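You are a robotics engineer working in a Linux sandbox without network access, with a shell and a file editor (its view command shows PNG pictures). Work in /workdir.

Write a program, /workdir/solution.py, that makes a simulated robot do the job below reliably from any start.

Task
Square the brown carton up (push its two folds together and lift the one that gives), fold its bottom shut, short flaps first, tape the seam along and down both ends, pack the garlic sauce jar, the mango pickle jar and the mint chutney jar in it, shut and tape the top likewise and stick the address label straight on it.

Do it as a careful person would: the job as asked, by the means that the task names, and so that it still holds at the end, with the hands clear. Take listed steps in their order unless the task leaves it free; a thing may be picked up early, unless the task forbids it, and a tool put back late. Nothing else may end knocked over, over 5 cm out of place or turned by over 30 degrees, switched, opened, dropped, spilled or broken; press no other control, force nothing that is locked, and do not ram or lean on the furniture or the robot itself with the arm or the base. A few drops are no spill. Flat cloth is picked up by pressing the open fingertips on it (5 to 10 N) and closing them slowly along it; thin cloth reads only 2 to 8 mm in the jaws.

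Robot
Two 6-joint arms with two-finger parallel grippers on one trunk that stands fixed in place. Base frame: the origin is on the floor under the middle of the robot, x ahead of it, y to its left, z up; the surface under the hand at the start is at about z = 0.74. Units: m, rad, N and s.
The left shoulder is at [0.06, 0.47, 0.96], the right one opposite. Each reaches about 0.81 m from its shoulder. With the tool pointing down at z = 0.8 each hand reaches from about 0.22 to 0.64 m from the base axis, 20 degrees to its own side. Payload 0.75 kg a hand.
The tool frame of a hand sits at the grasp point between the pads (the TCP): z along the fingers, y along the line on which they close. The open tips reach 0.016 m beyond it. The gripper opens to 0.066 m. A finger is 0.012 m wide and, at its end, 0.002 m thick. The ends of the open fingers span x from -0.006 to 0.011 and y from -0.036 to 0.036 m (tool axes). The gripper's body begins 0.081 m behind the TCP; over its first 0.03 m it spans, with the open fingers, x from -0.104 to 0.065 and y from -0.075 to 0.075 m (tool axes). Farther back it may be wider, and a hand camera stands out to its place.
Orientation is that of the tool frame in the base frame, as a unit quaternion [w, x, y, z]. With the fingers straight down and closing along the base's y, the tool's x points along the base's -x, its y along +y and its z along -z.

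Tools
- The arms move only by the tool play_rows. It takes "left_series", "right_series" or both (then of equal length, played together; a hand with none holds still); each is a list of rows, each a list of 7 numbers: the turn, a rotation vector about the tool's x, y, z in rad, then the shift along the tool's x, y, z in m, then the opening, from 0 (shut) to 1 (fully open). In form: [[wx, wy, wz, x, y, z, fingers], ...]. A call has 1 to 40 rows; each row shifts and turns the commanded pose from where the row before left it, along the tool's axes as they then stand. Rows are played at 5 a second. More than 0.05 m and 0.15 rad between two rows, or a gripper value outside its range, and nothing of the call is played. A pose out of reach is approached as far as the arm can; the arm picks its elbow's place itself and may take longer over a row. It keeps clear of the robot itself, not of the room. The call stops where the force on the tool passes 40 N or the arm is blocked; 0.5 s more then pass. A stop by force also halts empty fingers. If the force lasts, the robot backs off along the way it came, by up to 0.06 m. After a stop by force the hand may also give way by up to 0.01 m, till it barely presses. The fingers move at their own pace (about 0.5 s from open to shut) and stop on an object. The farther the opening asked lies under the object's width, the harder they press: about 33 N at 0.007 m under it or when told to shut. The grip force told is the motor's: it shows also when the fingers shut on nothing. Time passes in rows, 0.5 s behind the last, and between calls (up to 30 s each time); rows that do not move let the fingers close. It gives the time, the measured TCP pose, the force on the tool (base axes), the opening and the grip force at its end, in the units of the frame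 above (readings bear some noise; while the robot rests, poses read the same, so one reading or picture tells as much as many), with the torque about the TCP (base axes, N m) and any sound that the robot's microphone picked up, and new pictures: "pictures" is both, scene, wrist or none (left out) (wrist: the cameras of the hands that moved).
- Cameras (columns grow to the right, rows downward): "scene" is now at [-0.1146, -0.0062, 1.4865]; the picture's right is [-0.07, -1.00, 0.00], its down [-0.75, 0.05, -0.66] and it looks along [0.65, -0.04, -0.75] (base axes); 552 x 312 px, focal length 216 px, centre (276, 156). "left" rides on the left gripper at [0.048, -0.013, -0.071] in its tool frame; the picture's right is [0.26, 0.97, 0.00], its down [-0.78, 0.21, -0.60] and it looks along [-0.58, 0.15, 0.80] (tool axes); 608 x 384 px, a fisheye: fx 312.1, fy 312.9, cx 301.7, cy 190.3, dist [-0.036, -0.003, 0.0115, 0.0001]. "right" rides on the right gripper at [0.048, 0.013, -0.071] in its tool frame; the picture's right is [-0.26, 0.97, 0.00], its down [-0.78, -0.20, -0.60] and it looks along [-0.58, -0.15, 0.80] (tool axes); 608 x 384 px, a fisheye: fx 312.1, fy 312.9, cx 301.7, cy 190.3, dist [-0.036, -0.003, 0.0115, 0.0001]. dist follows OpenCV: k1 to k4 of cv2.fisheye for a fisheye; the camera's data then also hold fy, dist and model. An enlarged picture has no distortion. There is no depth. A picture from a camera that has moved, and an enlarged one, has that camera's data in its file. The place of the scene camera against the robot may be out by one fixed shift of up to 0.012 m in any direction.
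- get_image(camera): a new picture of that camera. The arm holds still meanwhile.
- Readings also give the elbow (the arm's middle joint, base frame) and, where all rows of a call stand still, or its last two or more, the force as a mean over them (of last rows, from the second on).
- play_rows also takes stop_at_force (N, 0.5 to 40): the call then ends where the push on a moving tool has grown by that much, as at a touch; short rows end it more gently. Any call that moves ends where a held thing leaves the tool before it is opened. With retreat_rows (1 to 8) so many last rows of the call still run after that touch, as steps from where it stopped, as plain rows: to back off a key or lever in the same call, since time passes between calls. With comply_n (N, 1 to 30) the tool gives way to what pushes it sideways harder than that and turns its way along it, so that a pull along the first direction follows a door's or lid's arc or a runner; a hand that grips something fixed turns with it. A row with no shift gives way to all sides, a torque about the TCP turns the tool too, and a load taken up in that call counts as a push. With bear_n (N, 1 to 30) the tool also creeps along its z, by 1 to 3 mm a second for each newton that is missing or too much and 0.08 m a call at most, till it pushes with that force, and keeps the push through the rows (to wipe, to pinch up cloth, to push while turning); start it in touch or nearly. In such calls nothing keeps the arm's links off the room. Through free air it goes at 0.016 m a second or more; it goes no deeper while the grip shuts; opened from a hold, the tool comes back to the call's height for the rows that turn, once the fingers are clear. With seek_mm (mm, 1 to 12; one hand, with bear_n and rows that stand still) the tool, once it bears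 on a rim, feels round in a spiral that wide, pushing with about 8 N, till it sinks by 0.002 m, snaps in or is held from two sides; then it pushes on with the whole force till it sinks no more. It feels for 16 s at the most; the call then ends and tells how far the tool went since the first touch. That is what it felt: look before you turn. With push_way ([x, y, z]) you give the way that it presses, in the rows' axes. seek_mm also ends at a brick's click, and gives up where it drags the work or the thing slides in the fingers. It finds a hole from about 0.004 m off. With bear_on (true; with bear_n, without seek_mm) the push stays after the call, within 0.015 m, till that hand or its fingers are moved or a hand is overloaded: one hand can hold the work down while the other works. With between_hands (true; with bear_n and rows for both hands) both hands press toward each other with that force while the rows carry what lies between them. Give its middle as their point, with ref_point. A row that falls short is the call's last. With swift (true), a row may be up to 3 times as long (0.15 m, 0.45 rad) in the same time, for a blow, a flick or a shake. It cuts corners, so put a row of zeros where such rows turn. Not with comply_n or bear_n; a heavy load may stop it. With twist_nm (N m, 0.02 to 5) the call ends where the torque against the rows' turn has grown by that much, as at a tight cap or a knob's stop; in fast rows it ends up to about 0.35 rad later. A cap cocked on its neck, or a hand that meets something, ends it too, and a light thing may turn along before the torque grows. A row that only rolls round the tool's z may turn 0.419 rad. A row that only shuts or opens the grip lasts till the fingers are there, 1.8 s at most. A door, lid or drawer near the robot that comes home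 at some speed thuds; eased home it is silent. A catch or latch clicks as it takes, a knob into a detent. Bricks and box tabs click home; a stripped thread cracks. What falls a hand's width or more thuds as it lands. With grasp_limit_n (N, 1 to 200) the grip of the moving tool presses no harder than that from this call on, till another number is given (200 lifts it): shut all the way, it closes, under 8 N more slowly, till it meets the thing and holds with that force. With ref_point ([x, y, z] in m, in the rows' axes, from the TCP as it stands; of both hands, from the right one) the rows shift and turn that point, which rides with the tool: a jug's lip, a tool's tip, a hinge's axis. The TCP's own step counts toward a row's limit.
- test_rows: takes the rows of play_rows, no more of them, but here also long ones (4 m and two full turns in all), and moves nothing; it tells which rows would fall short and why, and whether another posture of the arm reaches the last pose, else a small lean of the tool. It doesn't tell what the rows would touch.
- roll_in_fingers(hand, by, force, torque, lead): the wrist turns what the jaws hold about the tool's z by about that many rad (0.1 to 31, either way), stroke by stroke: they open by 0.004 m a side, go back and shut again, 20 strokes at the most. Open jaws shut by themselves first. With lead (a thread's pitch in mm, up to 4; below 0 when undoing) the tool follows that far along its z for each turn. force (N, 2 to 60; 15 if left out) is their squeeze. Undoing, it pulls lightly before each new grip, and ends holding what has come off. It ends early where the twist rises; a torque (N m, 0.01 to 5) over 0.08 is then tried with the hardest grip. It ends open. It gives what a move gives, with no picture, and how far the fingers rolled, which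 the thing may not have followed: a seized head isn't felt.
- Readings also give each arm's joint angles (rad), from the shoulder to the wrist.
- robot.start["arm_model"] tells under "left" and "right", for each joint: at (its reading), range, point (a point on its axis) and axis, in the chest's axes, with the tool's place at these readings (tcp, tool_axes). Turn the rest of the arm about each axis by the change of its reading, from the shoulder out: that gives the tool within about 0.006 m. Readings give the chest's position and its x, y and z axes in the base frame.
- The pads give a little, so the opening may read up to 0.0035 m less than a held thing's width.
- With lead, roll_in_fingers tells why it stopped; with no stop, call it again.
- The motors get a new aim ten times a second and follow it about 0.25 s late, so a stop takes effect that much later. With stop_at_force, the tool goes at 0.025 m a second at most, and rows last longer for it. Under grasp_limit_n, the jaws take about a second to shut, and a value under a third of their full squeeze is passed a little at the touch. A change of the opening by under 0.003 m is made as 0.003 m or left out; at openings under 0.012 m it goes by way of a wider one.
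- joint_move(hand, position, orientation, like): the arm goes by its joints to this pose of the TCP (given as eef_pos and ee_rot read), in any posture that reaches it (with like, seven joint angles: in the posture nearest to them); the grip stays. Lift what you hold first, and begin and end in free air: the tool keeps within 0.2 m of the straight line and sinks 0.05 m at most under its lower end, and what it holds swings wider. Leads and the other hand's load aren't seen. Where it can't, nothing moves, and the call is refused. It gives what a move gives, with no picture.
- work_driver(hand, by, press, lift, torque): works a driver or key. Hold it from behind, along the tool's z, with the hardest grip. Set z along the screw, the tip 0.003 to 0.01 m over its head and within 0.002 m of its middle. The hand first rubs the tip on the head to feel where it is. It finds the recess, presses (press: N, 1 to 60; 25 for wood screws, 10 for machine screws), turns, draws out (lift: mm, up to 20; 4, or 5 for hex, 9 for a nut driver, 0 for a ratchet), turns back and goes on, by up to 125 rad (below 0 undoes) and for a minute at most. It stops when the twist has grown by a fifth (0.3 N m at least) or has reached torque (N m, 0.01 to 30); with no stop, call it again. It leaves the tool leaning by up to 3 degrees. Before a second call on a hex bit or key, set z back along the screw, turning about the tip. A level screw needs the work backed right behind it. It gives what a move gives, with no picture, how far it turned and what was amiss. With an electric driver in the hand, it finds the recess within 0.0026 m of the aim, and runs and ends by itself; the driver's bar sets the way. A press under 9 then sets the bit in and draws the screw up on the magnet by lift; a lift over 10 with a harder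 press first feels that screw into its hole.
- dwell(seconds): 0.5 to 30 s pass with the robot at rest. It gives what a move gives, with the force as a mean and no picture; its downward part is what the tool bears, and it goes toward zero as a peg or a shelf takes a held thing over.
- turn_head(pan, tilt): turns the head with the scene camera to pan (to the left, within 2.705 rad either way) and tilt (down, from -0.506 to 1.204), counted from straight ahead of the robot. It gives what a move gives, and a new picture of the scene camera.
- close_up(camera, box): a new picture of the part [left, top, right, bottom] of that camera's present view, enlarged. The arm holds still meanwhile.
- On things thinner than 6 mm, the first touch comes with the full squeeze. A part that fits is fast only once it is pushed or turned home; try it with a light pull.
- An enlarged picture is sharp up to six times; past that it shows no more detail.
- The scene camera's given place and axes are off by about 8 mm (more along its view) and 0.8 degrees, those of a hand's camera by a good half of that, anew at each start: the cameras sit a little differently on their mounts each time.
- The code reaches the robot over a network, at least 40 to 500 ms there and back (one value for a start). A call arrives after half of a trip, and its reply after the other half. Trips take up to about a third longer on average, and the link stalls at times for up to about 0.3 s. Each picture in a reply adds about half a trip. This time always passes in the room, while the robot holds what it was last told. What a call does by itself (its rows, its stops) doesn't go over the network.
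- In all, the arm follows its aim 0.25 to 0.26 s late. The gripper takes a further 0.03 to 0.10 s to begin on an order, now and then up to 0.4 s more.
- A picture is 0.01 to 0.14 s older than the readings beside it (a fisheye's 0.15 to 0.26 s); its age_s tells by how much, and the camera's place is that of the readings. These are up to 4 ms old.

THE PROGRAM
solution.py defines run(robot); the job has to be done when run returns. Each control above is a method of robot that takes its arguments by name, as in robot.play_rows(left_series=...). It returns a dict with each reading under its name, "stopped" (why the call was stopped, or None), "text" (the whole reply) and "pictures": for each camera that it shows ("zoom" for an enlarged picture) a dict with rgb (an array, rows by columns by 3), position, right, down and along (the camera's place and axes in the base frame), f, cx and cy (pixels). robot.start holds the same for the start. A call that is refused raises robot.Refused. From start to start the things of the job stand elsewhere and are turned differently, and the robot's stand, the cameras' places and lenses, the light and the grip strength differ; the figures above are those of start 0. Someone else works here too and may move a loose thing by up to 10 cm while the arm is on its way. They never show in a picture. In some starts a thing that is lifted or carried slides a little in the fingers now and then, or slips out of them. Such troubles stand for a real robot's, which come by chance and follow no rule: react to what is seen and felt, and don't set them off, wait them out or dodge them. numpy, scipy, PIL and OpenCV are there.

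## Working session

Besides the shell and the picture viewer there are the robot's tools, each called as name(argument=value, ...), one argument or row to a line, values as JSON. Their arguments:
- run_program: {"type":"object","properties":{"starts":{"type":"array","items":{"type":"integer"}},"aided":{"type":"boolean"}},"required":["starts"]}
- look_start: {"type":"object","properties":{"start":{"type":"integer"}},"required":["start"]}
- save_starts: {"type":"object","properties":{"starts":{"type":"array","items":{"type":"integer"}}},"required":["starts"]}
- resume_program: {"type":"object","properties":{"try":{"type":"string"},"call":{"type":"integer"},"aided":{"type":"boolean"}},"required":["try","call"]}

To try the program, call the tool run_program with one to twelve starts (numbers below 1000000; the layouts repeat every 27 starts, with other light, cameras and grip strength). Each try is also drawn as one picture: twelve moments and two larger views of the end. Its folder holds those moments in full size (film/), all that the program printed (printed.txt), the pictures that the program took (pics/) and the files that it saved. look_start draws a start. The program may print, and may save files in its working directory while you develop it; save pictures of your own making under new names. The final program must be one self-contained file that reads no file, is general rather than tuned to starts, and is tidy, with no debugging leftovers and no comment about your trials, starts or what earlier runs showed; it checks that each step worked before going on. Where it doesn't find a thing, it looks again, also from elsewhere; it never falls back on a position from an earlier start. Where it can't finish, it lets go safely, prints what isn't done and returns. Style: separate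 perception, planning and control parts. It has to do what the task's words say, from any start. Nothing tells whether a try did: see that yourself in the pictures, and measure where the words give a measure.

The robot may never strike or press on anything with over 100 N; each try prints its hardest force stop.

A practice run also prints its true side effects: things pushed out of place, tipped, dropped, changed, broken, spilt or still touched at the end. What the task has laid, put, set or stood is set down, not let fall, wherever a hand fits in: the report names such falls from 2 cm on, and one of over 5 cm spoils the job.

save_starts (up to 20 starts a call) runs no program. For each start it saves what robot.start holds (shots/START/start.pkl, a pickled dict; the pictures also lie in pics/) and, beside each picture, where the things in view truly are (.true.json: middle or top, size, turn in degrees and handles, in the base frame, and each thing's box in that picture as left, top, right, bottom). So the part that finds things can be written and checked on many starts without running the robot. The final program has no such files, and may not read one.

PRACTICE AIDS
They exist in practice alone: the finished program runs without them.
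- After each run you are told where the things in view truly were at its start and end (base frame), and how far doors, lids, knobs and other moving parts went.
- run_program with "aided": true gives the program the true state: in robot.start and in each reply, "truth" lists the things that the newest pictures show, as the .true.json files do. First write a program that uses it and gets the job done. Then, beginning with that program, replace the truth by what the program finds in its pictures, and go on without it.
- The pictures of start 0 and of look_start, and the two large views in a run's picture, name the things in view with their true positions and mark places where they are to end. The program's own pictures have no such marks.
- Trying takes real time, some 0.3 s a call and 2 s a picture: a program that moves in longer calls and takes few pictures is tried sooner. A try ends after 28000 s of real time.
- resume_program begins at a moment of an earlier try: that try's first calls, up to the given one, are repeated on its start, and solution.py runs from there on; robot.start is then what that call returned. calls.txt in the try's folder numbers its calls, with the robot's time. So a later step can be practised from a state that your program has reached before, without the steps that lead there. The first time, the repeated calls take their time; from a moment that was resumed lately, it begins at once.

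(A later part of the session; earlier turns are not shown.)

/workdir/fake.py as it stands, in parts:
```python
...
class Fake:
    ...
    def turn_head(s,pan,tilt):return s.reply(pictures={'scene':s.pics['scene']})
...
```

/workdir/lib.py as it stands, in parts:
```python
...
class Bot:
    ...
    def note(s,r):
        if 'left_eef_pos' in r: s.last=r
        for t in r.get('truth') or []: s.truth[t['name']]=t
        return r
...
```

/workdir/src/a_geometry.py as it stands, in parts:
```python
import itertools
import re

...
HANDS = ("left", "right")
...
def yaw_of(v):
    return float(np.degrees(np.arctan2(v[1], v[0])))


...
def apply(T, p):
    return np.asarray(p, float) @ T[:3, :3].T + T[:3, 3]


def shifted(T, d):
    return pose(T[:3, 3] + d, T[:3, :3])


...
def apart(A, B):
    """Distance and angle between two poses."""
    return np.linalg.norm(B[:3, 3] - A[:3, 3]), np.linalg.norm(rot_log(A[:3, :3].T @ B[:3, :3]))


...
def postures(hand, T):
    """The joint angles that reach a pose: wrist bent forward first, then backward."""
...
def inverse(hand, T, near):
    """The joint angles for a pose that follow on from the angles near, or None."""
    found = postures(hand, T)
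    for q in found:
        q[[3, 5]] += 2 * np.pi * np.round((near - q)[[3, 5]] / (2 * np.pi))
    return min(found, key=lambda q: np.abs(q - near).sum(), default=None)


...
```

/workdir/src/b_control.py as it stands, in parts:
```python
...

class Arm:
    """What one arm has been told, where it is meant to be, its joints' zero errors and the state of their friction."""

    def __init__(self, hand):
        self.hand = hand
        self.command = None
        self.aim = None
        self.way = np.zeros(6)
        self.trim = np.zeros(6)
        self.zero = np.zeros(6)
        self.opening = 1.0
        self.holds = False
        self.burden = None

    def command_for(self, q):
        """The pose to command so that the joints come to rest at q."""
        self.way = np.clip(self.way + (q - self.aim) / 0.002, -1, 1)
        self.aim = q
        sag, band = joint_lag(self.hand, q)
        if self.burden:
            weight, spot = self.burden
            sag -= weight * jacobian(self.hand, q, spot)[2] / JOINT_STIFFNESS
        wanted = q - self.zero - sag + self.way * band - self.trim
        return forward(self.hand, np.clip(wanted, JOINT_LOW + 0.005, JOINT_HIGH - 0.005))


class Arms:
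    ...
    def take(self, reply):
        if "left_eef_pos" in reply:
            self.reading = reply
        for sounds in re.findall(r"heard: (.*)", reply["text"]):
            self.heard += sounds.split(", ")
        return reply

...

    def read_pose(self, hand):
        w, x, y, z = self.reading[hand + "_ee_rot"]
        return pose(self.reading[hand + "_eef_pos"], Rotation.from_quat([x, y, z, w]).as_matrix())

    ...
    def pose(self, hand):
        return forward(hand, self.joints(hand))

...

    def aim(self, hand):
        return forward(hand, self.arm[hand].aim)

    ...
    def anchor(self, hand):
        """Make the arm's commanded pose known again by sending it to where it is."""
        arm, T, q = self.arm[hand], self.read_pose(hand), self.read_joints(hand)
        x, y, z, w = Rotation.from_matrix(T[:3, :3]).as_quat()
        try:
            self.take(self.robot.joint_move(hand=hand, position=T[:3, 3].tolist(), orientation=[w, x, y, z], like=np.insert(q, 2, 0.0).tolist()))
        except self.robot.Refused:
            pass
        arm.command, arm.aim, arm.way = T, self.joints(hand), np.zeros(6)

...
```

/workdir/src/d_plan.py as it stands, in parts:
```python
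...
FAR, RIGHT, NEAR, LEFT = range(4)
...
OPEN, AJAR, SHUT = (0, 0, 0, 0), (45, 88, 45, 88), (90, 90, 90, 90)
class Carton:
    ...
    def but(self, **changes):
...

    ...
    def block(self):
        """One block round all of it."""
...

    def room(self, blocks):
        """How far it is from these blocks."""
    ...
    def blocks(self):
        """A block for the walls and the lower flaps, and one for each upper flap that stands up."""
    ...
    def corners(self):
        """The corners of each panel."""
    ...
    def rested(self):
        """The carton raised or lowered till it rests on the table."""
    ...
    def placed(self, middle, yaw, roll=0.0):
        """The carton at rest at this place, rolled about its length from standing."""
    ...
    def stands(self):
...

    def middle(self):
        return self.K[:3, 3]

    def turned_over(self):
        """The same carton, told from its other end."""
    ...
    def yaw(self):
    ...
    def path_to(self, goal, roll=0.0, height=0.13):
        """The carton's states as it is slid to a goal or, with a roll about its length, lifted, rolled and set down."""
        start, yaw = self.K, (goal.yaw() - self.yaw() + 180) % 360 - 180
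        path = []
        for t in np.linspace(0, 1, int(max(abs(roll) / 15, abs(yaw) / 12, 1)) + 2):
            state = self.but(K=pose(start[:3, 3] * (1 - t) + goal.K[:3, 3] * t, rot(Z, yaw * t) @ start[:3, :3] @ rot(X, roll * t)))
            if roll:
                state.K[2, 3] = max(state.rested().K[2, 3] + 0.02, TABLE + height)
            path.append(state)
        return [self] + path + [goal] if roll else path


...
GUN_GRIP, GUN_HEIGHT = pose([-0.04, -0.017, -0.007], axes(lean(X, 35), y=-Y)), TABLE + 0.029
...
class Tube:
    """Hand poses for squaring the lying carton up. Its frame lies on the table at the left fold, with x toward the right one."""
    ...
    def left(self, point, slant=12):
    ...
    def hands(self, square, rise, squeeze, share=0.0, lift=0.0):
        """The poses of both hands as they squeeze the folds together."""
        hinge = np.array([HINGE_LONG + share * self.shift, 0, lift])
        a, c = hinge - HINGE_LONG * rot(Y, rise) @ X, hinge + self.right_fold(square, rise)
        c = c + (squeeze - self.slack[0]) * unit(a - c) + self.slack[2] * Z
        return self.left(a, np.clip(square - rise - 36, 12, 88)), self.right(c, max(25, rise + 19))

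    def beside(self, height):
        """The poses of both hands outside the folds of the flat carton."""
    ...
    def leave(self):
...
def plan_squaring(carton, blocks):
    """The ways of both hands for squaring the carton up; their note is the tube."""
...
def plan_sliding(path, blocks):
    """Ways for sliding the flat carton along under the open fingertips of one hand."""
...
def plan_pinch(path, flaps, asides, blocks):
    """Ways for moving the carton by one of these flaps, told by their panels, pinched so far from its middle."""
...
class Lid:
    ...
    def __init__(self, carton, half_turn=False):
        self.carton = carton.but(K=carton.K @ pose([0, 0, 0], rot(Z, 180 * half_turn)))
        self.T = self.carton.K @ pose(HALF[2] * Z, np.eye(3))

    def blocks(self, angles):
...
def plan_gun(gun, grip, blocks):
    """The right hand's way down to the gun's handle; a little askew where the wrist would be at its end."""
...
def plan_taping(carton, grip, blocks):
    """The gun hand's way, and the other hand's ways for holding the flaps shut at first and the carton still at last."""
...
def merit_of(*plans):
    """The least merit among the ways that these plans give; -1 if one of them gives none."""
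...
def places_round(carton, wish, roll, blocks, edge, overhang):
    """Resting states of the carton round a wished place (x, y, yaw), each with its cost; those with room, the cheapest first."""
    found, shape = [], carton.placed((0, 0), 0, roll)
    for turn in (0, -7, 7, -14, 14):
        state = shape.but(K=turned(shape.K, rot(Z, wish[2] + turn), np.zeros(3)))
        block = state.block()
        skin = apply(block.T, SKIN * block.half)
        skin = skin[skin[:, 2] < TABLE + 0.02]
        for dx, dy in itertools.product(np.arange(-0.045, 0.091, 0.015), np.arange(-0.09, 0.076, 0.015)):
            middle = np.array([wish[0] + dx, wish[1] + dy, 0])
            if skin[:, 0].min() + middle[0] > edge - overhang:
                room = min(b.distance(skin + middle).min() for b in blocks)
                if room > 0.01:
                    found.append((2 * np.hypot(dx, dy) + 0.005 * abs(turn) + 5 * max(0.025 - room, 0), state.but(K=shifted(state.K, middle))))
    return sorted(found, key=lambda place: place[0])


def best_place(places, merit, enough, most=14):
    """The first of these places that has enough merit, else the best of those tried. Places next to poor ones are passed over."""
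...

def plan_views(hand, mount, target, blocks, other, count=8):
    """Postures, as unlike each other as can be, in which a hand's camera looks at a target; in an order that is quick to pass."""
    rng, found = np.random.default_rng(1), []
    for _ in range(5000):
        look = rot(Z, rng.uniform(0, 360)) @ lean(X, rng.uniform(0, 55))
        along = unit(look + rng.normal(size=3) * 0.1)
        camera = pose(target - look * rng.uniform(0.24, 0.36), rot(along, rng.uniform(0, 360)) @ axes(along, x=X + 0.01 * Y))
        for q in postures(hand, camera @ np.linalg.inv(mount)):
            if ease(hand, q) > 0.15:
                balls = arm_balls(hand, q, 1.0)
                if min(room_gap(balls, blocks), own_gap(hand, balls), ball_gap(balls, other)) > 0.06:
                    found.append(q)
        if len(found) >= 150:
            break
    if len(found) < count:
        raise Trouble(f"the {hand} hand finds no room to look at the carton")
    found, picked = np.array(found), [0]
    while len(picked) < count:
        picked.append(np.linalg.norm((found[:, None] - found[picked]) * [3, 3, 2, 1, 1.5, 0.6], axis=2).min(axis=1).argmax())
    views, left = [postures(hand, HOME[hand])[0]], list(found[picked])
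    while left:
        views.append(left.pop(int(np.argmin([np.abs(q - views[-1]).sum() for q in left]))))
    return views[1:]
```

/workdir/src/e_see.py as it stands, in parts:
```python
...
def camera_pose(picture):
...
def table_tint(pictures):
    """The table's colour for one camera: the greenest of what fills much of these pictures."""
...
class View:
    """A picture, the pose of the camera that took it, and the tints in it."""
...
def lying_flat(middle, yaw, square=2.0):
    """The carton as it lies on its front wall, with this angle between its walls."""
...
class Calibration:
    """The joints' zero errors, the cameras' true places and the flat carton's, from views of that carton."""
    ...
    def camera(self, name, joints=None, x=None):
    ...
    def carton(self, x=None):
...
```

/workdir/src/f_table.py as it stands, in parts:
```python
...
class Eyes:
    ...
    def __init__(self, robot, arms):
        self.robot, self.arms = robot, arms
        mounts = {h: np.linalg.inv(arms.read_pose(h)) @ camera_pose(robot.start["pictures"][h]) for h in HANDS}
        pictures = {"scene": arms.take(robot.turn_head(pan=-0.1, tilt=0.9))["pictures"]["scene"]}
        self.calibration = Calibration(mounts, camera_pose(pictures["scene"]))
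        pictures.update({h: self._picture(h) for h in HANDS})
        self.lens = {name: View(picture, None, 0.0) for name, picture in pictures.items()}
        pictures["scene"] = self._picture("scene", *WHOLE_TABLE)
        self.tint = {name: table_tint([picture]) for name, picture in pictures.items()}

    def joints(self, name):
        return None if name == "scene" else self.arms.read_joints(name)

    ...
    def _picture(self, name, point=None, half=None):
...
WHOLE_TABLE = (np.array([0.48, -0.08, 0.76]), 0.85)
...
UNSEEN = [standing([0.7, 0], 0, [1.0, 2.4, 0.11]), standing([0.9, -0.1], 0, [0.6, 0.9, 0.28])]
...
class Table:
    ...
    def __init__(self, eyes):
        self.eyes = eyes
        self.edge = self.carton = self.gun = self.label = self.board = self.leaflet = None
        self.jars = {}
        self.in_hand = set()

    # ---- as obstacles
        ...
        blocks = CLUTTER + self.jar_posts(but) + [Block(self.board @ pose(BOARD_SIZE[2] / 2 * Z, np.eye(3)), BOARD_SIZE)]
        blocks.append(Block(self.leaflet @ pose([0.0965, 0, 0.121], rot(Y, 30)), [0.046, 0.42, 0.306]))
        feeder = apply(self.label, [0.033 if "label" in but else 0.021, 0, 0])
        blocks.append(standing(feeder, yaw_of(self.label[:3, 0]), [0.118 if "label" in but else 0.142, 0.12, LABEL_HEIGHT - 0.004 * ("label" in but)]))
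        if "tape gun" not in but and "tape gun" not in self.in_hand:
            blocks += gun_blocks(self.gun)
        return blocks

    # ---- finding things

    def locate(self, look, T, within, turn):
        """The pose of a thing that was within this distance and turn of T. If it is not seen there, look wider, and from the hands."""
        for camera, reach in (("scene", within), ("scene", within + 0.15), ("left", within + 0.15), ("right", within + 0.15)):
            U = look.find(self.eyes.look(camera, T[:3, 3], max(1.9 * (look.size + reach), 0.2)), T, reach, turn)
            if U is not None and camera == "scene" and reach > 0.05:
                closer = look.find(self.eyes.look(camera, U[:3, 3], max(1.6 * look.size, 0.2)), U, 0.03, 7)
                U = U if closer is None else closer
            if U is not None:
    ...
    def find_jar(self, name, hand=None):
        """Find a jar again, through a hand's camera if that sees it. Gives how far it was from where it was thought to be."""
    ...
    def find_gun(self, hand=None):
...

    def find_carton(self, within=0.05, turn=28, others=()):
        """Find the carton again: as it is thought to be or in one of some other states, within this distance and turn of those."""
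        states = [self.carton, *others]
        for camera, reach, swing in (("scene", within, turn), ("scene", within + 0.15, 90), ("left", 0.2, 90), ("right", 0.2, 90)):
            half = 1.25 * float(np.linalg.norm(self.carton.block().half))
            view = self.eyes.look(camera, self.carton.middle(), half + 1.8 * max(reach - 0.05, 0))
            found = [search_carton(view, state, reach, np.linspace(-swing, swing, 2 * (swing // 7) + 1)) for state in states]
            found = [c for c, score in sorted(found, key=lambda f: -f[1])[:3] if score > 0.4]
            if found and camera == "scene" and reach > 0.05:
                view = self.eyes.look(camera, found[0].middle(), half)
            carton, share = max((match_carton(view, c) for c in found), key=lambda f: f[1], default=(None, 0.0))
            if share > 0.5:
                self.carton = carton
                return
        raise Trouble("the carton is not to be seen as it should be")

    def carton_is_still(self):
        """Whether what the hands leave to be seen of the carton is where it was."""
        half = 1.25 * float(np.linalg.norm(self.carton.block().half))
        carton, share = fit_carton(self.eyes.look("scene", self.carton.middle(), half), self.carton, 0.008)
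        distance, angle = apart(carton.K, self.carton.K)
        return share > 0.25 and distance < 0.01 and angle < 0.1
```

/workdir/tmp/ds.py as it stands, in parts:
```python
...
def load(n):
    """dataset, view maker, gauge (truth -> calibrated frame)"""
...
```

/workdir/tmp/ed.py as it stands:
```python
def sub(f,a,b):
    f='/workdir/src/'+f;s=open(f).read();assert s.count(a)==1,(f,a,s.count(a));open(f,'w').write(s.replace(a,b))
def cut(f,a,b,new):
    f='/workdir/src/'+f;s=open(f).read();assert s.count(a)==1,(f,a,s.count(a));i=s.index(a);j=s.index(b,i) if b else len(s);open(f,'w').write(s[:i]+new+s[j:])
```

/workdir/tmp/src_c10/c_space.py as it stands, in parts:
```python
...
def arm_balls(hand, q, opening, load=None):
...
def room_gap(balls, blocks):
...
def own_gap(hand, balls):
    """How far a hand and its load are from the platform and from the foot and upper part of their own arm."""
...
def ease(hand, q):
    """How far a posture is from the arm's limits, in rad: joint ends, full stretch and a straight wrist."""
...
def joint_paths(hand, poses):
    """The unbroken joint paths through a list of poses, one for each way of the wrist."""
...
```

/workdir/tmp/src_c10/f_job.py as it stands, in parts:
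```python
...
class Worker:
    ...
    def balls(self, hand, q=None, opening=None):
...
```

```bash
cd /workdir/tmp && python3 - <<'E'
from ed import *
sub('b_control.py','''class Arm:
''','''def read_pose(reading, hand):
    w, x, y, z = reading[hand + "_ee_rot"]
    return pose(reading[hand + "_eef_pos"], Rotation.from_quat([x, y, z, w]).as_matrix())


class Arm:
''')
cut('b_control.py','    def read_pose(self, hand):','    def joints(self','')
sub('b_control.py','self.read_pose(hand), self.read_joints','read_pose(self.reading, hand), self.read_joints')
sub('b_control.py','''    def aim(self, hand):''','''    def spot(self, hand, spot):
        return apply(self.pose(hand), spot)

    def aim(self, hand):''')
cut('f_table.py','        mounts = {h: np.linalg.inv(arms.read_pose','    def joints(self','''        self.calibration = self.lens = self.tint = None

    def open(self):
        """Turn the head to the table, and learn its colour in each camera."""
        start = self.robot.start
        mounts = {h: np.linalg.inv(read_pose(start, h)) @ camera_pose(start["pictures"][h]) for h in HANDS}
        pictures = {"scene": self.arms.take(self.robot.turn_head(pan=-0.1, tilt=0.9))["pictures"]["scene"]}
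        self.calibration = Calibration(mounts, camera_pose(pictures["scene"]))
        pictures.update({h: self._picture(h) for h in HANDS})
        self.lens = {name: View(picture, None, 0.0) for name, picture in pictures.items()}
        pictures["scene"] = self._picture("scene", *WHOLE_TABLE)
        self.tint = {name: table_tint([picture]) for name, picture in pictures.items()}

''')
sub('f_table.py','''        self.jars = {}
        self.in_hand = set()
''','''        self.jars, self.packed, self.in_hand = {}, set(), set()
        self.perhaps = []
''')
sub('f_table.py','''    # ---- finding things
''','''    def all_blocks(self, but=()):
        return UNSEEN if self.carton is None else self.blocks(but) + [self.carton.block()]

    # ---- finding things
''')
sub('f_table.py','''    def find_carton(self, within=0.05, turn=28, others=()):
        """Find the carton again: as it is thought to be or in one of some other states, within this distance and turn of those."""
        states = [self.carton, *others]
''','''    def expect(self, carton, *others):
        """Note how the carton is going to be, and how else it may turn out."""
        self.carton, self.perhaps = carton, others

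    def find_carton(self, within=0.05, turn=28):
        """Find the carton again, within this distance and turn of a state that it is expected in."""
        states = [self.carton, *self.perhaps]
''')
sub('f_table.py','''                self.carton = carton
                return
''','''                return self.expect(carton)
''')
sub('f_table.py','''    def carton_is_still(self):''','''    def find_all(self):
        for name in self.jars:
            self.find_jar(name)
        self.find_gun()
        self.find_carton()

    def carton_is_still(self):''')
sub('d_plan.py','''def plan_views(''','''def path_merit(path, blocks):
    """1 if the carton passes these blocks with room to spare, under 0 if it comes against them."""
    needed = min(path[0].room(blocks) - 0.003, 0.003)
    return min((min(carton.room(blocks) for carton in path[1:]) - needed) / 0.007, 1.0)


def plan_move(carton, goal, blocks):
    """The carton's path to a goal and the best way, if any, for the hand that leads it: sliding it, or rolling it up on to its far end."""
    path = carton.path_to(goal, 0 if carton.stands() or carton.square < 20 else -90)
    merit = path_merit(path, blocks)
    if merit <= 0:
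        return path, []
    if carton.stands():
        ways = plan_pinch(path, (8 + NEAR, 8 + FAR), (0.0, 0.04, 0.08), blocks)
    else:
        ways = plan_sliding(path, blocks) if carton.square < 20 else plan_pinch(path, (4 + NEAR,), (0.0,), blocks)
    for way in ways:
        way.merit = min(way.merit, merit)
    return path, ways[:1]


class Station:
    """Where a kind of work on the carton goes well (x, y, yaw), and the plans that it takes."""

    def __init__(self, wish, plans, enough, overhang=0.0):
        self.wish, self.plans, self.enough, self.overhang = wish, plans, enough, overhang

    def merit(self, carton, blocks):
        return merit_of(*(lambda plan=plan: plan(carton, blocks) for plan in self.plans))

    def serves(self, carton, blocks, edge):
        """Whether the work can be done on the carton where it is."""
        return (carton.stands() and carton.corners()[..., 0].min() > edge - self.overhang - 0.01
                and abs((carton.yaw() - self.wish[2] + 180) % 360 - 180) < 30 and self.merit(carton, blocks) > 0.04)

    def place(self, carton, blocks, edge):
        """The state to bring the carton to."""
        def merit(goal):
            return merit_of(lambda: plan_move(carton, goal, blocks)[1], *(lambda plan=plan: plan(goal if carton.stands() else goal.turned_over(), blocks) for plan in self.plans))

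        return best_place(places_round(carton, self.wish, 0 if carton.stands() else 180, blocks, edge, self.overhang), merit, self.enough)


FOLDING = Station((0.375, -0.06, -92), (plan_shorts, plan_hooks, plan_longs), 0.33, -0.005)
TAPING = Station((0.395, -0.115, -39), (lambda carton, blocks: plan_taping(carton, GUN_GRIP, blocks),), 0.45, 0.01)
PACKING = Station((0.41, -0.18, -75), (plan_packing,), 0.5, 0.01)
ROLLED = (0.43, -0.14, -60)


def plan_views(''')
sub('d_plan.py','int(max(abs(roll) / 15, abs(yaw) / 12, 1)) + 2','int(max(abs(roll) / 15, abs(yaw) / 12, apart(start, goal.K)[0] / 0.04, 1)) + 2')
E
cat > p1.py <<'E'
from ds import *
from f_table import *
import time
T=pickle.load(open('tabs.pkl','rb'))
def desc(c):return '(%.3f %.3f %.0f)'%(*c.middle()[:2],c.yaw())
for n in map(int,sys.argv[1:]):
    tab=T[n];tab.packed=set();B=tab.blocks();c=tab.carton;t0=time.time();print(n,desc(c),'room %.3f'%c.room(B),'edge %.3f'%tab.edge,end=' ')
    try:
        l,r=plan_squaring(c,B);print('square %.2f %.2f'%(l.merit,r.merit),'aside %.3f'%((l.note.T[:3,3]-c.middle())@c.K[:3,2]),l.note.shift,'%.1fs'%(time.time()-t0))
    except Trouble as e:print(e)
    u=c.K[:3,0];c=lying_flat(c.middle()+0.015*u,c.yaw(),86)
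    for name,st,prep in(('fold',FOLDING,None),('tape',TAPING,lambda c:c.but(upper=AJAR).placed(c.middle(),c.yaw()-15))):
        t0=time.time()
        if prep:c=prep(c)
        try:
            g=st.place(c,B,tab.edge);w=plan_move(c,g,B)[1][0];c=g if c.stands() else g.turned_over();print('    ',name,desc(c),'room %.3f'%c.room(B),w.hand,w.note,'%.2f'%w.merit,['%.2f'%merit_of(lambda:p(c,B)) for p in st.plans],'%.1fs'%(time.time()-t0))
        except Trouble as e:print('    ',name,e,'%.1fs'%(time.time()-t0));break
E
(python3 p1.py 102 103 104 105 106 > o1.txt 2>&1 & python3 p1.py 107 108 109 111 112 > o2.txt 2>&1; wait; cat o1.txt o2.txt)
```

```text
102 (0.446 -0.190 -65) room 0.015 edge 0.222 square 0.28 -0.04 aside -0.018 0.05 0.2s
     fold (0.375 -0.060 -92) room 0.075 right (6, 45, 1, 0.0) 0.86 ['0.49', '0.26', '0.97'] 10.1s
     tape (0.395 -0.115 -39) room 0.115 left (8, -60, 1, 0.08) 0.46 ['0.75'] 3.8s
103 (0.459 -0.171 -83) room 0.033 edge 0.218 the hands find no way round the carton
     fold (0.360 -0.105 -92) room 0.026 right (6, 60, 1, 0.0) 0.31 ['0.49', '0.26', '0.96'] 8.9s
     tape (0.395 -0.115 -39) room 0.029 right (8, 60, 1, 0.08) 0.71 ['0.75'] 3.3s
104 (0.429 -0.153 -64) room -0.005 edge 0.212 the hands find no way round the carton
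     fold (0.375 -0.060 -92) room 0.030 right (6, 45, 1, 0.0) 0.86 ['0.49', '0.26', '0.97'] 8.2s
     tape (0.395 -0.115 -39) room 0.069 left (8, -60, 1, 0.08) 0.46 ['0.75'] 3.2s
105 (0.460 -0.153 -70) room 0.015 edge 0.222 the hands find no way round the carton
     fold (0.375 -0.060 -92) room 0.054 right (6, 45, 1, 0.0) 0.86 ['0.49', '0.26', '0.97'] 7.9s
     tape (0.395 -0.115 -39) room 0.095 left (8, -60, 1, 0.08) 0.46 ['0.75'] 3.2s
106 (0.436 -0.136 -92) room 0.056 edge 0.266 square 0.27 0.82 aside -0.018 0.11 0.2s
     fold (0.375 -0.060 -92) room 0.062 right (6, 30, -1, 0.0) 0.08 ['0.49', '0.26', '0.97'] 7.5s
     tape (0.395 -0.115 -39) room 0.120 left (8, -60, 1, 0.08) 0.46 ['0.75'] 2.6s
107 (0.377 -0.197 -125) room 0.007 edge 0.218 the hands find no way round the carton
     fold (0.360 -0.120 -92) room 0.022 left (6, -60, -1, 0.0) 0.31 ['0.49', '0.26', '0.90'] 7.4s
     tape (0.380 -0.130 -39) room 0.026 right (8, 60, 1, 0.08) 0.74 ['0.75'] 3.6s
108 (0.468 -0.131 -69) room 0.044 edge 0.264 the hands find no way round the carton
     fold (0.375 -0.060 -92) room 0.100 right (6, 45, 1, 0.0) 0.86 ['0.49', '0.26', '0.97'] 8.8s
     tape (0.395 -0.115 -39) room 0.140 left (8, -60, 1, 0.08) 0.46 ['0.75'] 3.0s
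109 (0.461 -0.180 -97) room 0.038 edge 0.260 the hands find no way round the carton
     fold (0.375 -0.090 -92) room 0.021 right (6, 0, -1, 0.0) 0.17 ['0.49', '0.26', '0.97'] 8.2s
     tape (0.395 -0.115 -39) room 0.045 right (8, 60, 1, 0.08) 0.74 ['0.75'] 3.0s
111 (0.481 -0.128 -97) room 0.029 edge 0.220 the hands find no way round the carton
     fold (0.390 -0.045 -92) room 0.135 left (6, -45, -1, 0.0) 0.27 ['0.49', '0.26', '0.97'] 8.4s
     tape (0.395 -0.115 -39) room 0.096 left (8, -60, 1, 0.08) 0.46 ['0.75'] 2.8s
112 (0.443 -0.194 -83) room 0.007 edge 0.212 the hands find no way round the carton
     fold (0.375 -0.105 -92) room 0.020 right (6, 60, 1, 0.0) 0.31 ['0.49', '0.26', '0.97'] 7.8s
     tape (0.395 -0.130 -39) room 0.031 right (8, 60, 1, 0.08) 0.74 ['0.70'] 2.8s
```

```bash
cd /workdir/tmp && cat > ex.py <<'E'
from ds import *
from f_table import *
NAMES=['c1','c2','c3','j1','j2','j3','board','leaflet','feeder','roll','handle','nose']
def explain(hand,poses,opening,B,work=None,load=None):
    names=NAMES if len(B)==12 else [str(i) for i in range(len(B))]
    for q in postures(hand,poses[0])[:1] or [None]:
      for i,T in enumerate(poses):
        q2=inverse(hand,T,q) if q is not None else None
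        if q2 is None:print('   ',i,'unreachable %.3f'%np.linalg.norm(T[:3,3]-T[:3,2]*HAND_LENGTH-SHOULDER[hand]));continue
        q=q2;balls=arm_balls(hand,q,np.broadcast_to(opening,len(poses))[i],load);g={n:room_gap(balls,[b]) for n,b in zip(names,B)};g['own']=own_gap(hand,balls);g['table']=0.01+room_gap(balls[FINGERS:FINGERS+len(HAND_BALLS)],[TABLE_TOP])
        if work:g['work']=0.01+room_gap(balls[FINGERS:FINGERS+len(HAND_BALLS)],work[i])
        print('   ',i,q.round(2),'ease %.2f'%ease(hand,q),{k:round(float(v),3) for k,v in g.items() if v<0.025})
E
python3 - <<'E'
from ex import *
T=pickle.load(open('tabs.pkl','rb'))
for n in (108,111,105):
    tab=T[n];B=tab.blocks();tube=Tube(tab.carton,0,0.08)
    keys = [tube.hands(*key) for key in ((11, 0, 0.02),) + tube.BEND + tube.EASE[:3] + tube.EASE[-1:]]
    for h,p,o in zip(HANDS,zip(*[tube.beside(0.17), tube.beside(0.004)] + keys + tube.leave()),(0.4,1)):
        if h=='left' or n==105:print(n,h);explain(h,p,o,B)
E
```

```text
108 left
    0 [ 0.87  0.54  1.26  0.07  1.15 -0.35] ease 0.59 {}
    1 [ 0.87  0.78  1.42  0.1   0.75 -0.39] ease 0.44 {}
    2 [ 0.88  0.82  1.35  0.09  0.77 -0.38] ease 0.40 {}
    3 [ 0.88  0.78  1.34  0.09  0.83 -0.37] ease 0.44 {}
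    4 [ 0.9   0.79  1.08  0.07  1.07 -0.33] ease 0.43 {}
    5 [ 0.89  0.72  1.2   0.22  0.74 -0.43] ease 0.50 {}
    6 [ 0.87  0.7   1.39  0.92  0.32 -1.1 ] ease 0.22 {}
    7 [ 0.86  0.71  1.5   1.99  0.33 -2.17] ease 0.23 {}
    8 [ 0.85  0.7   1.55  1.93  0.31 -2.13] ease 0.22 {}
    9 [ 0.84  0.81  1.59  2.26  0.39 -2.49] ease 0.28 {}
    10 [ 0.83  0.9   1.61  2.46  0.52 -2.71] ease 0.32 {'table': 0.013}
    11 [ 0.88  0.89  1.29  3.55 -0.44 -3.78] ease -0.73 {}
    12 [ 0.87  0.83  1.41  3.61 -0.39 -3.86] ease -0.80 {}
    13 [ 0.86  0.54  1.37  3.42 -0.7  -3.64] ease -0.58 {}
111 left
    0 [ 0.68  0.96  0.5   0.18  1.58 -1.01] ease 0.05 {}
    1 [ 0.68  1.08  0.81  0.2   1.15 -1.09] ease 0.14 {}
    2 [ 0.69  1.12  0.74  0.19  1.17 -1.06] ease 0.10 {}
    3 [ 0.7   1.08  0.73  0.19  1.22 -1.05] ease 0.14 {}
    4 unreachable 0.609
    5 [ 0.72  1.09  0.51  0.43  1.28 -1.05] ease 0.06 {}
    6 [ 0.68  1.01  0.77  0.9   1.01 -1.38] ease 0.21 {}
    7 [ 0.65  1.01  0.89  1.22  0.96 -1.66] ease 0.21 {}
    8 [ 0.64  1.    0.94  1.16  0.95 -1.66] ease 0.22 {}
    9 [ 0.62  1.09  0.97  1.24  0.92 -1.81] ease 0.13 {}
    10 [ 0.6   1.18  0.96  1.35  0.93 -1.94] ease 0.04 {'table': 0.013}
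    11 [ 0.71  1.19  0.67  0.56  1.02 -1.23] ease 0.03 {}
    12 [ 0.68  1.12  0.8   0.59  0.98 -1.29] ease 0.10 {}
    13 [ 0.66  0.9   0.7   0.51  1.26 -1.12] ease 0.20 {}
105 left
    0 [ 0.9   0.59  1.17  0.07  1.18 -0.34] ease 0.53 {}
    1 [ 0.9   0.82  1.33  0.09  0.79 -0.38] ease 0.40 {}
    2 [ 0.9   0.87  1.26  0.09  0.82 -0.37] ease 0.35 {}
    3 [ 0.91  0.82  1.25  0.08  0.87 -0.36] ease 0.40 {}
    4 [ 0.92  0.85  0.97  0.07  1.12 -0.32] ease 0.37 {}
    5 [ 0.91  0.78  1.11  0.21  0.79 -0.42] ease 0.45 {}
    6 [ 0.9   0.74  1.3   0.83  0.34 -1.  ] ease 0.24 {}
    7 [ 0.89  0.75  1.42  1.89  0.31 -2.06] ease 0.22 {}
    8 [ 0.88  0.74  1.47  1.82  0.3  -2.01] ease 0.21 {}
    9 [ 0.87  0.84  1.52  2.19  0.37 -2.41] ease 0.26 {}
    10 [ 0.86  0.93  1.53  2.42  0.49 -2.65] ease 0.29 {'j3': 0.017, 'table': 0.013}
    11 [ 0.91  0.94  1.2   3.51 -0.48 -3.74] ease -0.68 {}
    12 [ 0.9   0.87  1.33  3.57 -0.43 -3.81] ease -0.75 {}
    13 [ 0.89  0.58  1.29  3.41 -0.74 -3.62] ease -0.57 {}
105 right
    0 [ 0.17  0.52  1.29  0.43  1.43 -0.26] ease 0.61 {}
    1 [ 0.17  0.77  1.44  0.49  1.07 -0.45] ease 0.45 {'roll': 0.003}
    2 [ 0.24  0.71  1.47  0.5   1.07 -0.37] ease 0.51 {}
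    3 [ 0.29  0.59  1.44  0.47  1.18 -0.26] ease 0.63 {}
    4 [ 0.15  0.62  1.39  0.72  1.37 -0.44] ease 0.60 {}
    5 [ 0.11  0.63  1.36  0.83  1.47 -0.47] ease 0.59 {}
    6 [ 0.14  0.62  1.38  0.93  1.49 -0.47] ease 0.60 {}
    7 [ 0.19  0.62  1.41  0.99  1.45 -0.47] ease 0.60 {}
    8 [ 0.21  0.58  1.4   0.86  1.4  -0.4 ] ease 0.64 {}
    9 [ 0.29  0.54  1.39  0.62  1.31 -0.26] ease 0.68 {}
    10 [ 0.36  0.52  1.39  0.46  1.26 -0.14] ease 0.68 {}
    11 [ 0.22  0.55  1.37  0.45  1.31 -0.27] ease 0.67 {}
    12 [ 0.16  0.53  1.3   0.43  1.42 -0.28] ease 0.61 {}
    13 [ 0.1   0.52  1.08  0.42  1.65 -0.24] ease 0.46 {}
```

```bash
cd /workdir/tmp && python3 - <<'E'
from ed import *
sub('d_plan.py','''        keys = [tube.hands(*key) for key in ((11, 0, 0.02),) + tube.BEND + tube.EASE[:3] + tube.EASE[-1:]]
''','''        keys = [tube.hands(*key) for key in ((11, 0, 0.02),) + tube.BEND + tube.EASE]
''')
E
cat > p2.py <<'E'
from ex import *
import d_plan
B=CLUTTER
def sq(c):
    tube=Tube(c,0,0.08);keys=[tube.hands(*key) for key in ((11, 0, 0.02),) + tube.BEND + tube.EASE]
    out=[]
    for h,p in zip(HANDS,zip(*[tube.beside(0.17), tube.beside(0.004)] + keys + tube.leave())):
        out.append(max([min(ease(h,q) for q in path) for path in joint_paths(h,list(p))],default=-1)/0.25)
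    return min(out)
for yaw in map(int,sys.argv[1:]):
    print('yaw',yaw,' y:',np.arange(-0.22,-0.01,0.04))
    for x in (0.37,0.40,0.43,0.46,0.49):
        row=[]
        for y in np.arange(-0.22,-0.01,0.04):
            c=lying_flat([x,y],yaw);t=lying_flat(c.middle()+0.015*c.K[:3,0],yaw,86)
            w=plan_move(t,t.placed((0.375,-0.07),-92,180),B)[1]
            row.append('%5.2f/%4.2f%s'%(min(sq(c),1),w[0].merit if w else 0,w[0].hand[0] if w else ' '))
        print(' ',x,' '.join(row))
E
(python3 p2.py -55 -65 -75 > o1.txt 2>&1 & python3 p2.py -85 -95 -110 > o2.txt 2>&1; wait; cat o1.txt o2.txt)
```

```text
yaw -55  y: [-0.22 -0.18 -0.14 -0.1  -0.06 -0.02]
  0.37  0.61/0.76r -4.00/0.76r -4.00/0.76r -4.00/0.76r -4.00/0.76r  0.14/0.76r
  0.4 -4.00/0.86r -4.00/0.86r -4.00/0.86r -4.00/0.86r  0.18/0.86r  0.03/0.86r
  0.43 -4.00/0.90r -4.00/0.86r -4.00/0.86r  0.11/0.86r -4.00/0.86r -4.00/0.86r
  0.46 -4.00/0.91r -4.00/0.86r -4.00/0.86r -4.00/0.86r -4.00/0.86r -4.00/0.86r
  0.49 -4.00/0.91r -4.00/0.90r -4.00/0.86r -4.00/0.86r -4.00/0.86r -4.00/0.86r
yaw -65  y: [-0.22 -0.18 -0.14 -0.1  -0.06 -0.02]
  0.37  0.08/0.31r  0.24/0.31r -4.00/0.31r -4.00/0.31r -4.00/0.31r -4.00/0.31r
  0.4  0.15/0.39r  0.19/0.39r -4.00/0.39r -4.00/0.39r -4.00/0.39r -4.00/0.39r
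  0.43 -4.00/0.86r -4.00/0.86r -4.00/0.86r -4.00/0.86r -4.00/0.86r -4.00/0.81r
  0.46 -4.00/0.86r -4.00/0.86r -4.00/0.86r  0.51/0.86r  0.60/0.86r -4.00/0.86r
  0.49 -4.00/0.86r  0.34/0.86r -4.00/0.86r -0.17/0.86r -4.00/0.86r -4.00/0.86r
yaw -75  y: [-0.22 -0.18 -0.14 -0.1  -0.06 -0.02]
  0.37 -4.00/-0.02r -4.00/0.02r  0.59/0.02r  0.68/0.02r -4.00/0.02r -4.00/0.02r
  0.4  0.66/0.31r  0.68/0.31r  0.73/0.31r  0.77/0.31r  0.83/0.31r  0.67/0.31r
  0.43 -4.00/0.31r  0.81/0.31r  0.88/0.31r  0.89/0.31r  0.97/0.31r  0.99/0.31r
  0.46 -4.00/0.70r  0.72/0.70r  0.98/0.70r  1.00/0.70r  1.00/0.50r  1.00/0.31r
  0.49 -4.00/0.86r -4.00/0.86r  0.90/0.86r  1.00/0.84r  1.00/0.70r  1.00/0.43r
yaw -85  y: [-0.22 -0.18 -0.14 -0.1  -0.06 -0.02]
  0.37  0.77/0.00   1.00/0.00   1.00/0.00   1.00/0.00   1.00/0.00   1.00/0.00 
  0.4  0.10/-0.09l  1.00/-0.01r  1.00/-0.01r  1.00/-0.01r  1.00/-0.10r  1.00/-0.10r
  0.43 -4.00/0.22r  0.74/0.22r  1.00/0.22r  1.00/0.22r  1.00/0.22r  1.00/0.08r
  0.46 -4.00/0.31r -4.00/0.31r  0.89/0.31r  1.00/0.31r  1.00/0.31r  1.00/0.31r
  0.49 -4.00/0.51r -4.00/0.51r  0.45/0.31r  0.89/0.31r  1.00/0.31r  1.00/0.31r
yaw -95  y: [-0.22 -0.18 -0.14 -0.1  -0.06 -0.02]
  0.37 -4.00/0.00   0.89/0.00   1.00/0.00   1.00/0.00   1.00/0.00   1.00/0.00 
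  0.4 -4.00/0.00   0.66/0.00   0.96/0.00   1.00/0.00   1.00/0.00   1.00/0.00 
  0.43 -4.00/-0.04l -4.00/-0.04l  0.72/0.04r  0.97/0.04r  1.00/0.04r  1.00/0.04r
  0.46 -4.00/0.13r -4.00/0.13r  0.34/0.13r  0.72/0.13r  0.94/0.13r  1.00/0.13r
  0.49 -4.00/0.31r -4.00/0.31r -4.00/0.31r  0.42/0.13r  0.66/0.14l  0.85/0.13r
yaw -110  y: [-0.22 -0.18 -0.14 -0.1  -0.06 -0.02]
  0.37 -4.00/0.00  -4.00/0.00   0.48/0.12l  0.76/0.12l  0.66/0.12l  0.60/0.12l
  0.4 -4.00/0.31l -4.00/0.31l -4.00/0.31l  0.48/0.31l  0.74/0.31l  0.75/0.31l
  0.43 -4.00/0.31l -4.00/0.31l -4.00/0.31l -4.00/0.31l  0.43/0.31l  0.65/0.31l
  0.46 -4.00/0.31l -4.00/0.31l -4.00/0.33l -4.00/0.31l -4.00/0.31l -4.00/0.31l
  0.49 -4.00/0.30l -4.00/0.31l -4.00/0.32l -4.00/0.31l -4.00/0.31l -4.00/0.31l
```

```bash
cd /workdir/tmp && python3 - <<'E'
from ed import *
cut('d_plan.py','class Station:','def plan_views(','''class Station:
    """Where a kind of work on the carton goes well (x, y, yaw), the plans that it takes, and how far the carton may jut over the table's edge."""

    def __init__(self, wish, plans, enough, overhang):
        self.wish, self.plans, self.enough, self.overhang = wish, plans, enough, overhang

    def merit(self, carton, blocks):
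        return merit_of(*(functools.partial(plan, carton, blocks) for plan in self.plans))

    def serves(self, carton, blocks, edge, least=0.04):
        """Whether the work can be done on the carton where it is."""
        return carton.corners()[..., 0].min() > edge - self.overhang - 0.012 and self.merit(carton, blocks) > least

    def place(self, carton, blocks, edge):
        """The state to bring the carton to."""
        roll = 0 if carton.stands() else -90 if carton.flat() else 180

        def merit(goal):
            work = self.merit(goal.turned_over() if roll == 180 else goal, blocks)
            return work if work <= 0 else min(work, 2 * merit_of(lambda: plan_move(carton, goal, blocks)[1]))

        return best_place(places_round(carton, self.wish, roll, blocks, edge, self.overhang), merit, self.enough)


def plan_raising(carton, blocks):
    """A way for standing the carton up after it has been squared where it lies."""
    tube = carton.but(square=86.0, K=shifted(carton.K, 0.015 * carton.K[:3, 0])).rested()
    return plan_pinch(tube.path_to(tube.placed(FOLDING.wish, FOLDING.wish[2], 180), -90), (4 + NEAR,), (0.0,), blocks[:1])[:1]


SQUARING = Station((0.455, -0.11, -77), (plan_squaring, plan_raising), 0.3, 0.0)
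FOLDING = Station((0.375, -0.06, -92), (plan_shorts, plan_hooks, plan_longs), 0.24, -0.005)
TAPING = Station((0.395, -0.115, -39), (lambda carton, blocks: plan_taping(carton, GUN_GRIP, blocks),), 0.45, 0.01)
PACKING = Station((0.41, -0.18, -75), (plan_packing,), 0.5, 0.01)
ROLLED = (0.43, -0.14, -60)


''')
sub('d_plan.py','0 if carton.stands() or carton.square < 20 else -90','0 if carton.stands() or carton.flat() else -90')
sub('d_plan.py','if carton.square < 20 else plan_pinch','if carton.flat() else plan_pinch')
sub('d_plan.py','''    def middle(self):''','''    def flat(self):
        return self.square < 12

    def middle(self):''')
sub('a_geometry.py','import itertools\n','import functools\nimport itertools\n')
sub('d_plan.py','for turn in (0, -7, 7, -14, 14):','for turn in (0, -7, 7, -14, 14, -22, 22):')
E
cat > p1.py <<'E'
from ds import *
from f_table import *
import time
T=pickle.load(open('tabs.pkl','rb'))
def desc(c):return '(%.3f %.3f %.0f)'%(*c.middle()[:2],c.yaw())
for n in map(int,sys.argv[1:]):
    tab=T[n];tab.packed=set();B=tab.blocks();c=tab.carton;t0=time.time();print(n,desc(c),'room %.3f'%c.room(B),'edge %.3f'%tab.edge,'merit %.2f'%SQUARING.merit(c,B))
    for name,st,prep in(('square',SQUARING,None),('fold',FOLDING,lambda c:lying_flat(c.middle()+0.015*c.K[:3,0],c.yaw(),86))):
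        t0=time.time()
        if prep:c=prep(c)
        try:
            g=st.place(c,B,tab.edge);w=plan_move(c,g,B)[1][0];c=g if c.stands() or c.flat() else g.turned_over();print('    ',name,desc(c),'room %.3f'%c.room(B),w.hand,w.note,'%.2f'%w.merit,['%.2f'%merit_of(lambda:p(c,B)) for p in st.plans],'%.1fs'%(time.time()-t0))
        except Trouble as e:print('    ',name,e,'%.1fs'%(time.time()-t0));break
E
(python3 p1.py 102 103 104 105 106 > o1.txt 2>&1 & python3 p1.py 107 108 109 111 112 > o2.txt 2>&1; wait; cat o1.txt o2.txt)
```

```text
102 (0.446 -0.190 -65) room 0.015 edge 0.222 merit -1.00
     square (0.425 -0.110 -77) room 0.036 right 0 1.00 ['0.31', '0.31'] 1.8s
     fold (0.375 -0.060 -92) room 0.075 right (6, 60, 1, 0.0) 0.31 ['0.49', '0.26', '0.97'] 1.1s
103 (0.459 -0.171 -83) room 0.033 edge 0.218 merit -1.00
     square (0.470 -0.155 -77) room 0.014 right 0 1.00 ['0.31', '0.74'] 2.7s
     fold (0.360 -0.105 -92) room 0.026 right (6, 45, 1, 0.0) 0.74 ['0.49', '0.26', '0.96'] 1.5s
104 (0.429 -0.153 -64) room -0.005 edge 0.212 merit -1.00
     square (0.485 -0.110 -84) room 0.024 right 0 1.00 ['0.31', '0.31'] 2.7s
     fold (0.375 -0.060 -92) room 0.030 right (6, 60, 1, 0.0) 0.31 ['0.49', '0.26', '0.97'] 1.3s
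105 (0.460 -0.153 -70) room 0.015 edge 0.222 merit 0.37
     square (0.455 -0.110 -77) room 0.036 right 0 1.00 ['0.37', '0.41'] 1.2s
     fold (0.375 -0.060 -92) room 0.054 right (6, 45, 1, 0.0) 0.41 ['0.49', '0.26', '0.97'] 1.3s
106 (0.436 -0.136 -92) room 0.056 edge 0.266 merit 0.08
     square (0.455 -0.110 -77) room 0.053 right 0 1.00 ['0.37', '0.41'] 0.9s
     fold (0.375 -0.060 -92) room 0.062 right (6, 45, 1, 0.0) 0.41 ['0.49', '0.26', '0.97'] 1.1s
107 (0.377 -0.197 -125) room 0.007 edge 0.218 merit -1.00
     square there is no place for the carton where the hands can work on it 4.9s
108 (0.468 -0.131 -69) room 0.044 edge 0.264 merit 0.44
     square (0.455 -0.110 -77) room 0.075 right 0 1.00 ['0.31', '0.41'] 1.2s
     fold (0.375 -0.060 -92) room 0.100 right (6, 45, 1, 0.0) 0.41 ['0.49', '0.26', '0.97'] 1.3s
109 (0.461 -0.180 -97) room 0.038 edge 0.260 merit -1.00
     square (0.485 -0.140 -77) room 0.027 right 0 1.00 ['0.35', '0.86'] 1.3s
     fold (0.375 -0.090 -92) room 0.021 right (6, 45, 1, 0.0) 0.86 ['0.49', '0.26', '0.97'] 1.1s
111 (0.481 -0.128 -97) room 0.029 edge 0.220 merit -1.00
     square (0.470 -0.095 -77) room 0.045 right 0 1.00 ['0.37', '0.67'] 2.4s
     fold (0.375 -0.060 -92) room 0.150 right (6, 45, 1, 0.0) 0.67 ['0.49', '0.26', '0.97'] 1.3s
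112 (0.443 -0.194 -83) room 0.007 edge 0.212 merit -1.00
     square (0.425 -0.155 -77) room 0.015 right 0 1.00 ['0.06', '0.31'] 2.2s
     fold (0.375 -0.105 -92) room 0.020 right (6, 60, 1, 0.0) 0.31 ['0.49', '0.26', '0.97'] 1.4s
```

```bash
cd /workdir/tmp && python3 - <<'E'
from ex import *
T=pickle.load(open('tabs.pkl','rb'))
def desc(c):return '(%.3f %.3f %.0f)'%(*c.middle()[:2],c.yaw())
for n in T:
    tab=T[n];print(n,'gun',tab.gun[:2,3].round(3),round(yaw_of(tab.gun[:3,0])),'leaf',tab.leaflet[:2,3].round(3),'board',tab.board[:2,3].round(3),round(yaw_of(tab.board[:3,0])),'pick %.2f'%merit_of(lambda:[plan_gun(tab.gun,GUN_GRIP,tab.blocks(but=['tape gun'])+[tab.carton.block()])]))
for n in (107,112):
    tab=T[n];tab.gun=pose([0.48,-0.5,GUN_HEIGHT],rot(Z,15));B=tab.blocks();c=tab.carton
    g=SQUARING.place(c,B,tab.edge);print(desc(g),g.room(B),['%.2f'%merit_of(lambda:p(g,B)) for p in SQUARING.plans])
print('gun pick merit')
for yaw in (-25,-10,0,10,25):
    print(yaw,[[round(merit_of(lambda:[plan_gun(pose([x,y,GUN_HEIGHT],rot(Z,yaw)),GUN_GRIP,CLUTTER)]),2) for y in(-0.36,-0.42,-0.48,-0.54)] for x in(0.41,0.46,0.51)])
E
```

```text
102 gun [ 0.43  -0.476] 0 leaf [ 0.645 -0.153] board [0.387 0.247] -88 pick 0.73
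103 gun [ 0.431 -0.452] 3 leaf [ 0.653 -0.144] board [0.375 0.156] 76 pick 0.69
104 gun [ 0.422 -0.389] -15 leaf [0.637 0.022] board [0.362 0.208] 107 pick 0.18
105 gun [ 0.43  -0.413] -15 leaf [ 0.649 -0.167] board [0.323 0.231] -99 pick 0.88
106 gun [ 0.467 -0.436] 4 leaf [ 0.698 -0.131] board [0.392 0.238] -52 pick 0.52
107 gun [ 0.425 -0.449] -2 leaf [ 0.661 -0.191] board [0.358 0.142] -64 pick 0.52
108 gun [ 0.477 -0.483] 16 leaf [ 0.709 -0.146] board [0.418 0.269] -90 pick 0.88
109 gun [ 0.454 -0.518] 26 leaf [ 0.687 -0.184] board [0.396 0.17 ] -115 pick 0.76
111 gun [ 0.445 -0.39 ] -12 leaf [0.654 0.006] board [0.323 0.337] -81 pick 1.00
112 gun [ 0.41  -0.438] -7 leaf [ 0.619 -0.073] board [0.328 0.146] 88 pick 0.93
(0.410 -0.185 -77) 0.031134856110262978 ['0.07', '0.31']
(0.440 -0.170 -84) 0.025255487460659507 ['0.44', '0.31']
gun pick merit
-25 [[1.0, 1.0, 1.0, np.float64(0.97)], [1.0, 1.0, np.float64(0.98), np.float64(0.77)], [1.0, 1.0, np.float64(0.88), np.float64(0.63)]]
-10 [[1.0, 1.0, np.float64(0.86), np.float64(0.74)], [np.float64(0.99), np.float64(0.82), np.float64(0.7), np.float64(0.53)], [np.float64(0.88), np.float64(0.64), np.float64(0.45), np.float64(0.26)]]
0 [[np.float64(0.97), np.float64(0.84), np.float64(0.77), np.float64(0.97)], [np.float64(0.74), np.float64(0.58), np.float64(0.58), np.float64(0.73)], [np.float64(0.54), np.float64(0.4), np.float64(0.39), np.float64(0.52)]]
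10 [[np.float64(0.77), np.float64(0.82), 1.0, 0.87], [np.float64(0.5), np.float64(0.65), np.float64(0.78), 0.87], [np.float64(0.24), np.float64(0.41), np.float64(0.6), np.float64(0.83)]]
25 [[np.float64(0.88), 1.0, 1.0, 0.22], [np.float64(0.69), np.float64(0.91), 1.0, 0.22], [np.float64(0.59), np.float64(0.84), 1.0, 0.22]]
```

```bash
cd /workdir/tmp && python3 - <<'E'
from ed import *
sub('d_plan.py','self.left(a, np.clip(square - rise - 36, 12, 88))','self.left(a, max(12, 0.45 * square - 4 if rise else 0, square - rise - 36))')
E
python3 - <<'E'
from ex import *
T=pickle.load(open('tabs.pkl','rb'))
def desc(c):return '(%.3f %.3f %.0f)'%(*c.middle()[:2],c.yaw())
tab=T[107];tab.gun=pose([0.46,-0.54,GUN_HEIGHT],rot(Z,5));B=tab.blocks();c=tab.carton
P=places_round(c,(0.44,-0.16,-77),-90,B,tab.edge,0);print(len(P))
R=sorted([(merit_of(lambda:plan_squaring(g,B)),i) for i,(_,g) in enumerate(P) if i%2==0],reverse=True)
for m,i in R[:10]:g=P[i][1];l,r=plan_squaring(g,B);print('%.2f'%m,desc(g),'%.2f'%merit_of(lambda:plan_raising(g,B)),'%.3f'%((l.note.T[:3,3]-g.middle())@g.K[:3,2]),l.note.shift)
g=P[R[0][1]][1];l,r=plan_squaring(g,B);explain('left',l.poses,0.4,B)
E
```

```text
301
0.43 (0.440 -0.220 -70) 0.75 -0.000 0.08
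0.41 (0.395 -0.235 -77) 0.21 -0.000 0.08
0.37 (0.410 -0.220 -77) 0.31 -0.018 0.08
0.33 (0.410 -0.205 -70) 0.31 -0.000 0.11
0.31 (0.440 -0.205 -55) 0.86 -0.032 0.08
0.31 (0.425 -0.205 -55) 0.86 -0.032 0.08
0.31 (0.410 -0.205 -77) 0.31 -0.032 0.08
0.31 (0.395 -0.220 -84) -0.11 -0.032 0.08
0.28 (0.425 -0.250 -55) 0.91 0.000 0.05
0.28 (0.440 -0.235 -55) 0.91 -0.018 0.05
    0 [ 1.    0.78  0.82  0.05  1.33 -0.23] ease 0.28 {}
    1 [ 1.    0.97  1.03  0.06  0.93 -0.25] ease 0.25 {'j3': 0.015}
    2 [ 1.01  1.03  0.93  0.05  0.98 -0.24] ease 0.19 {'j3': 0.02}
    3 [ 1.    0.93  1.05  0.08  0.89 -0.26] ease 0.29 {}
    4 [ 1.    0.84  1.06  0.15  0.77 -0.3 ] ease 0.38 {}
    5 [ 1.    0.86  1.01  0.24  0.62 -0.37] ease 0.36 {}
    6 [ 1.    0.9   1.    0.45  0.4  -0.56] ease 0.28 {}
    7 [ 1.    0.88  1.15  1.45  0.2  -1.56] ease 0.14 {}
    8 [ 0.99  0.87  1.21  1.36  0.2  -1.48] ease 0.14 {}
    9 [ 0.99  0.95  1.27  2.03  0.23 -2.17] ease 0.16 {}
    10 [ 0.98  1.03  1.3   2.43  0.33 -2.58] ease 0.19 {'j3': 0.013, 'table': 0.013}
    11 [ 0.98  1.03  1.27  2.22  0.25 -2.36] ease 0.18 {'j3': 0.018, 'table': 0.014}
    12 [ 0.99  1.02  1.21  1.47  0.18 -1.61] ease 0.13 {}
    13 [ 0.99  1.03  1.14  0.8   0.23 -0.94] ease 0.16 {}
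    14 [ 1.    1.05  1.04  0.4   0.38 -0.54] ease 0.17 {}
    15 [ 1.01  1.11  0.84  0.19  0.64 -0.34] ease 0.11 {}
    16 [ 1.    1.01  1.02  0.23  0.55 -0.38] ease 0.21 {}
    17 [ 1.    0.75  0.98  0.16  0.85 -0.3 ] ease 0.39 {}
```

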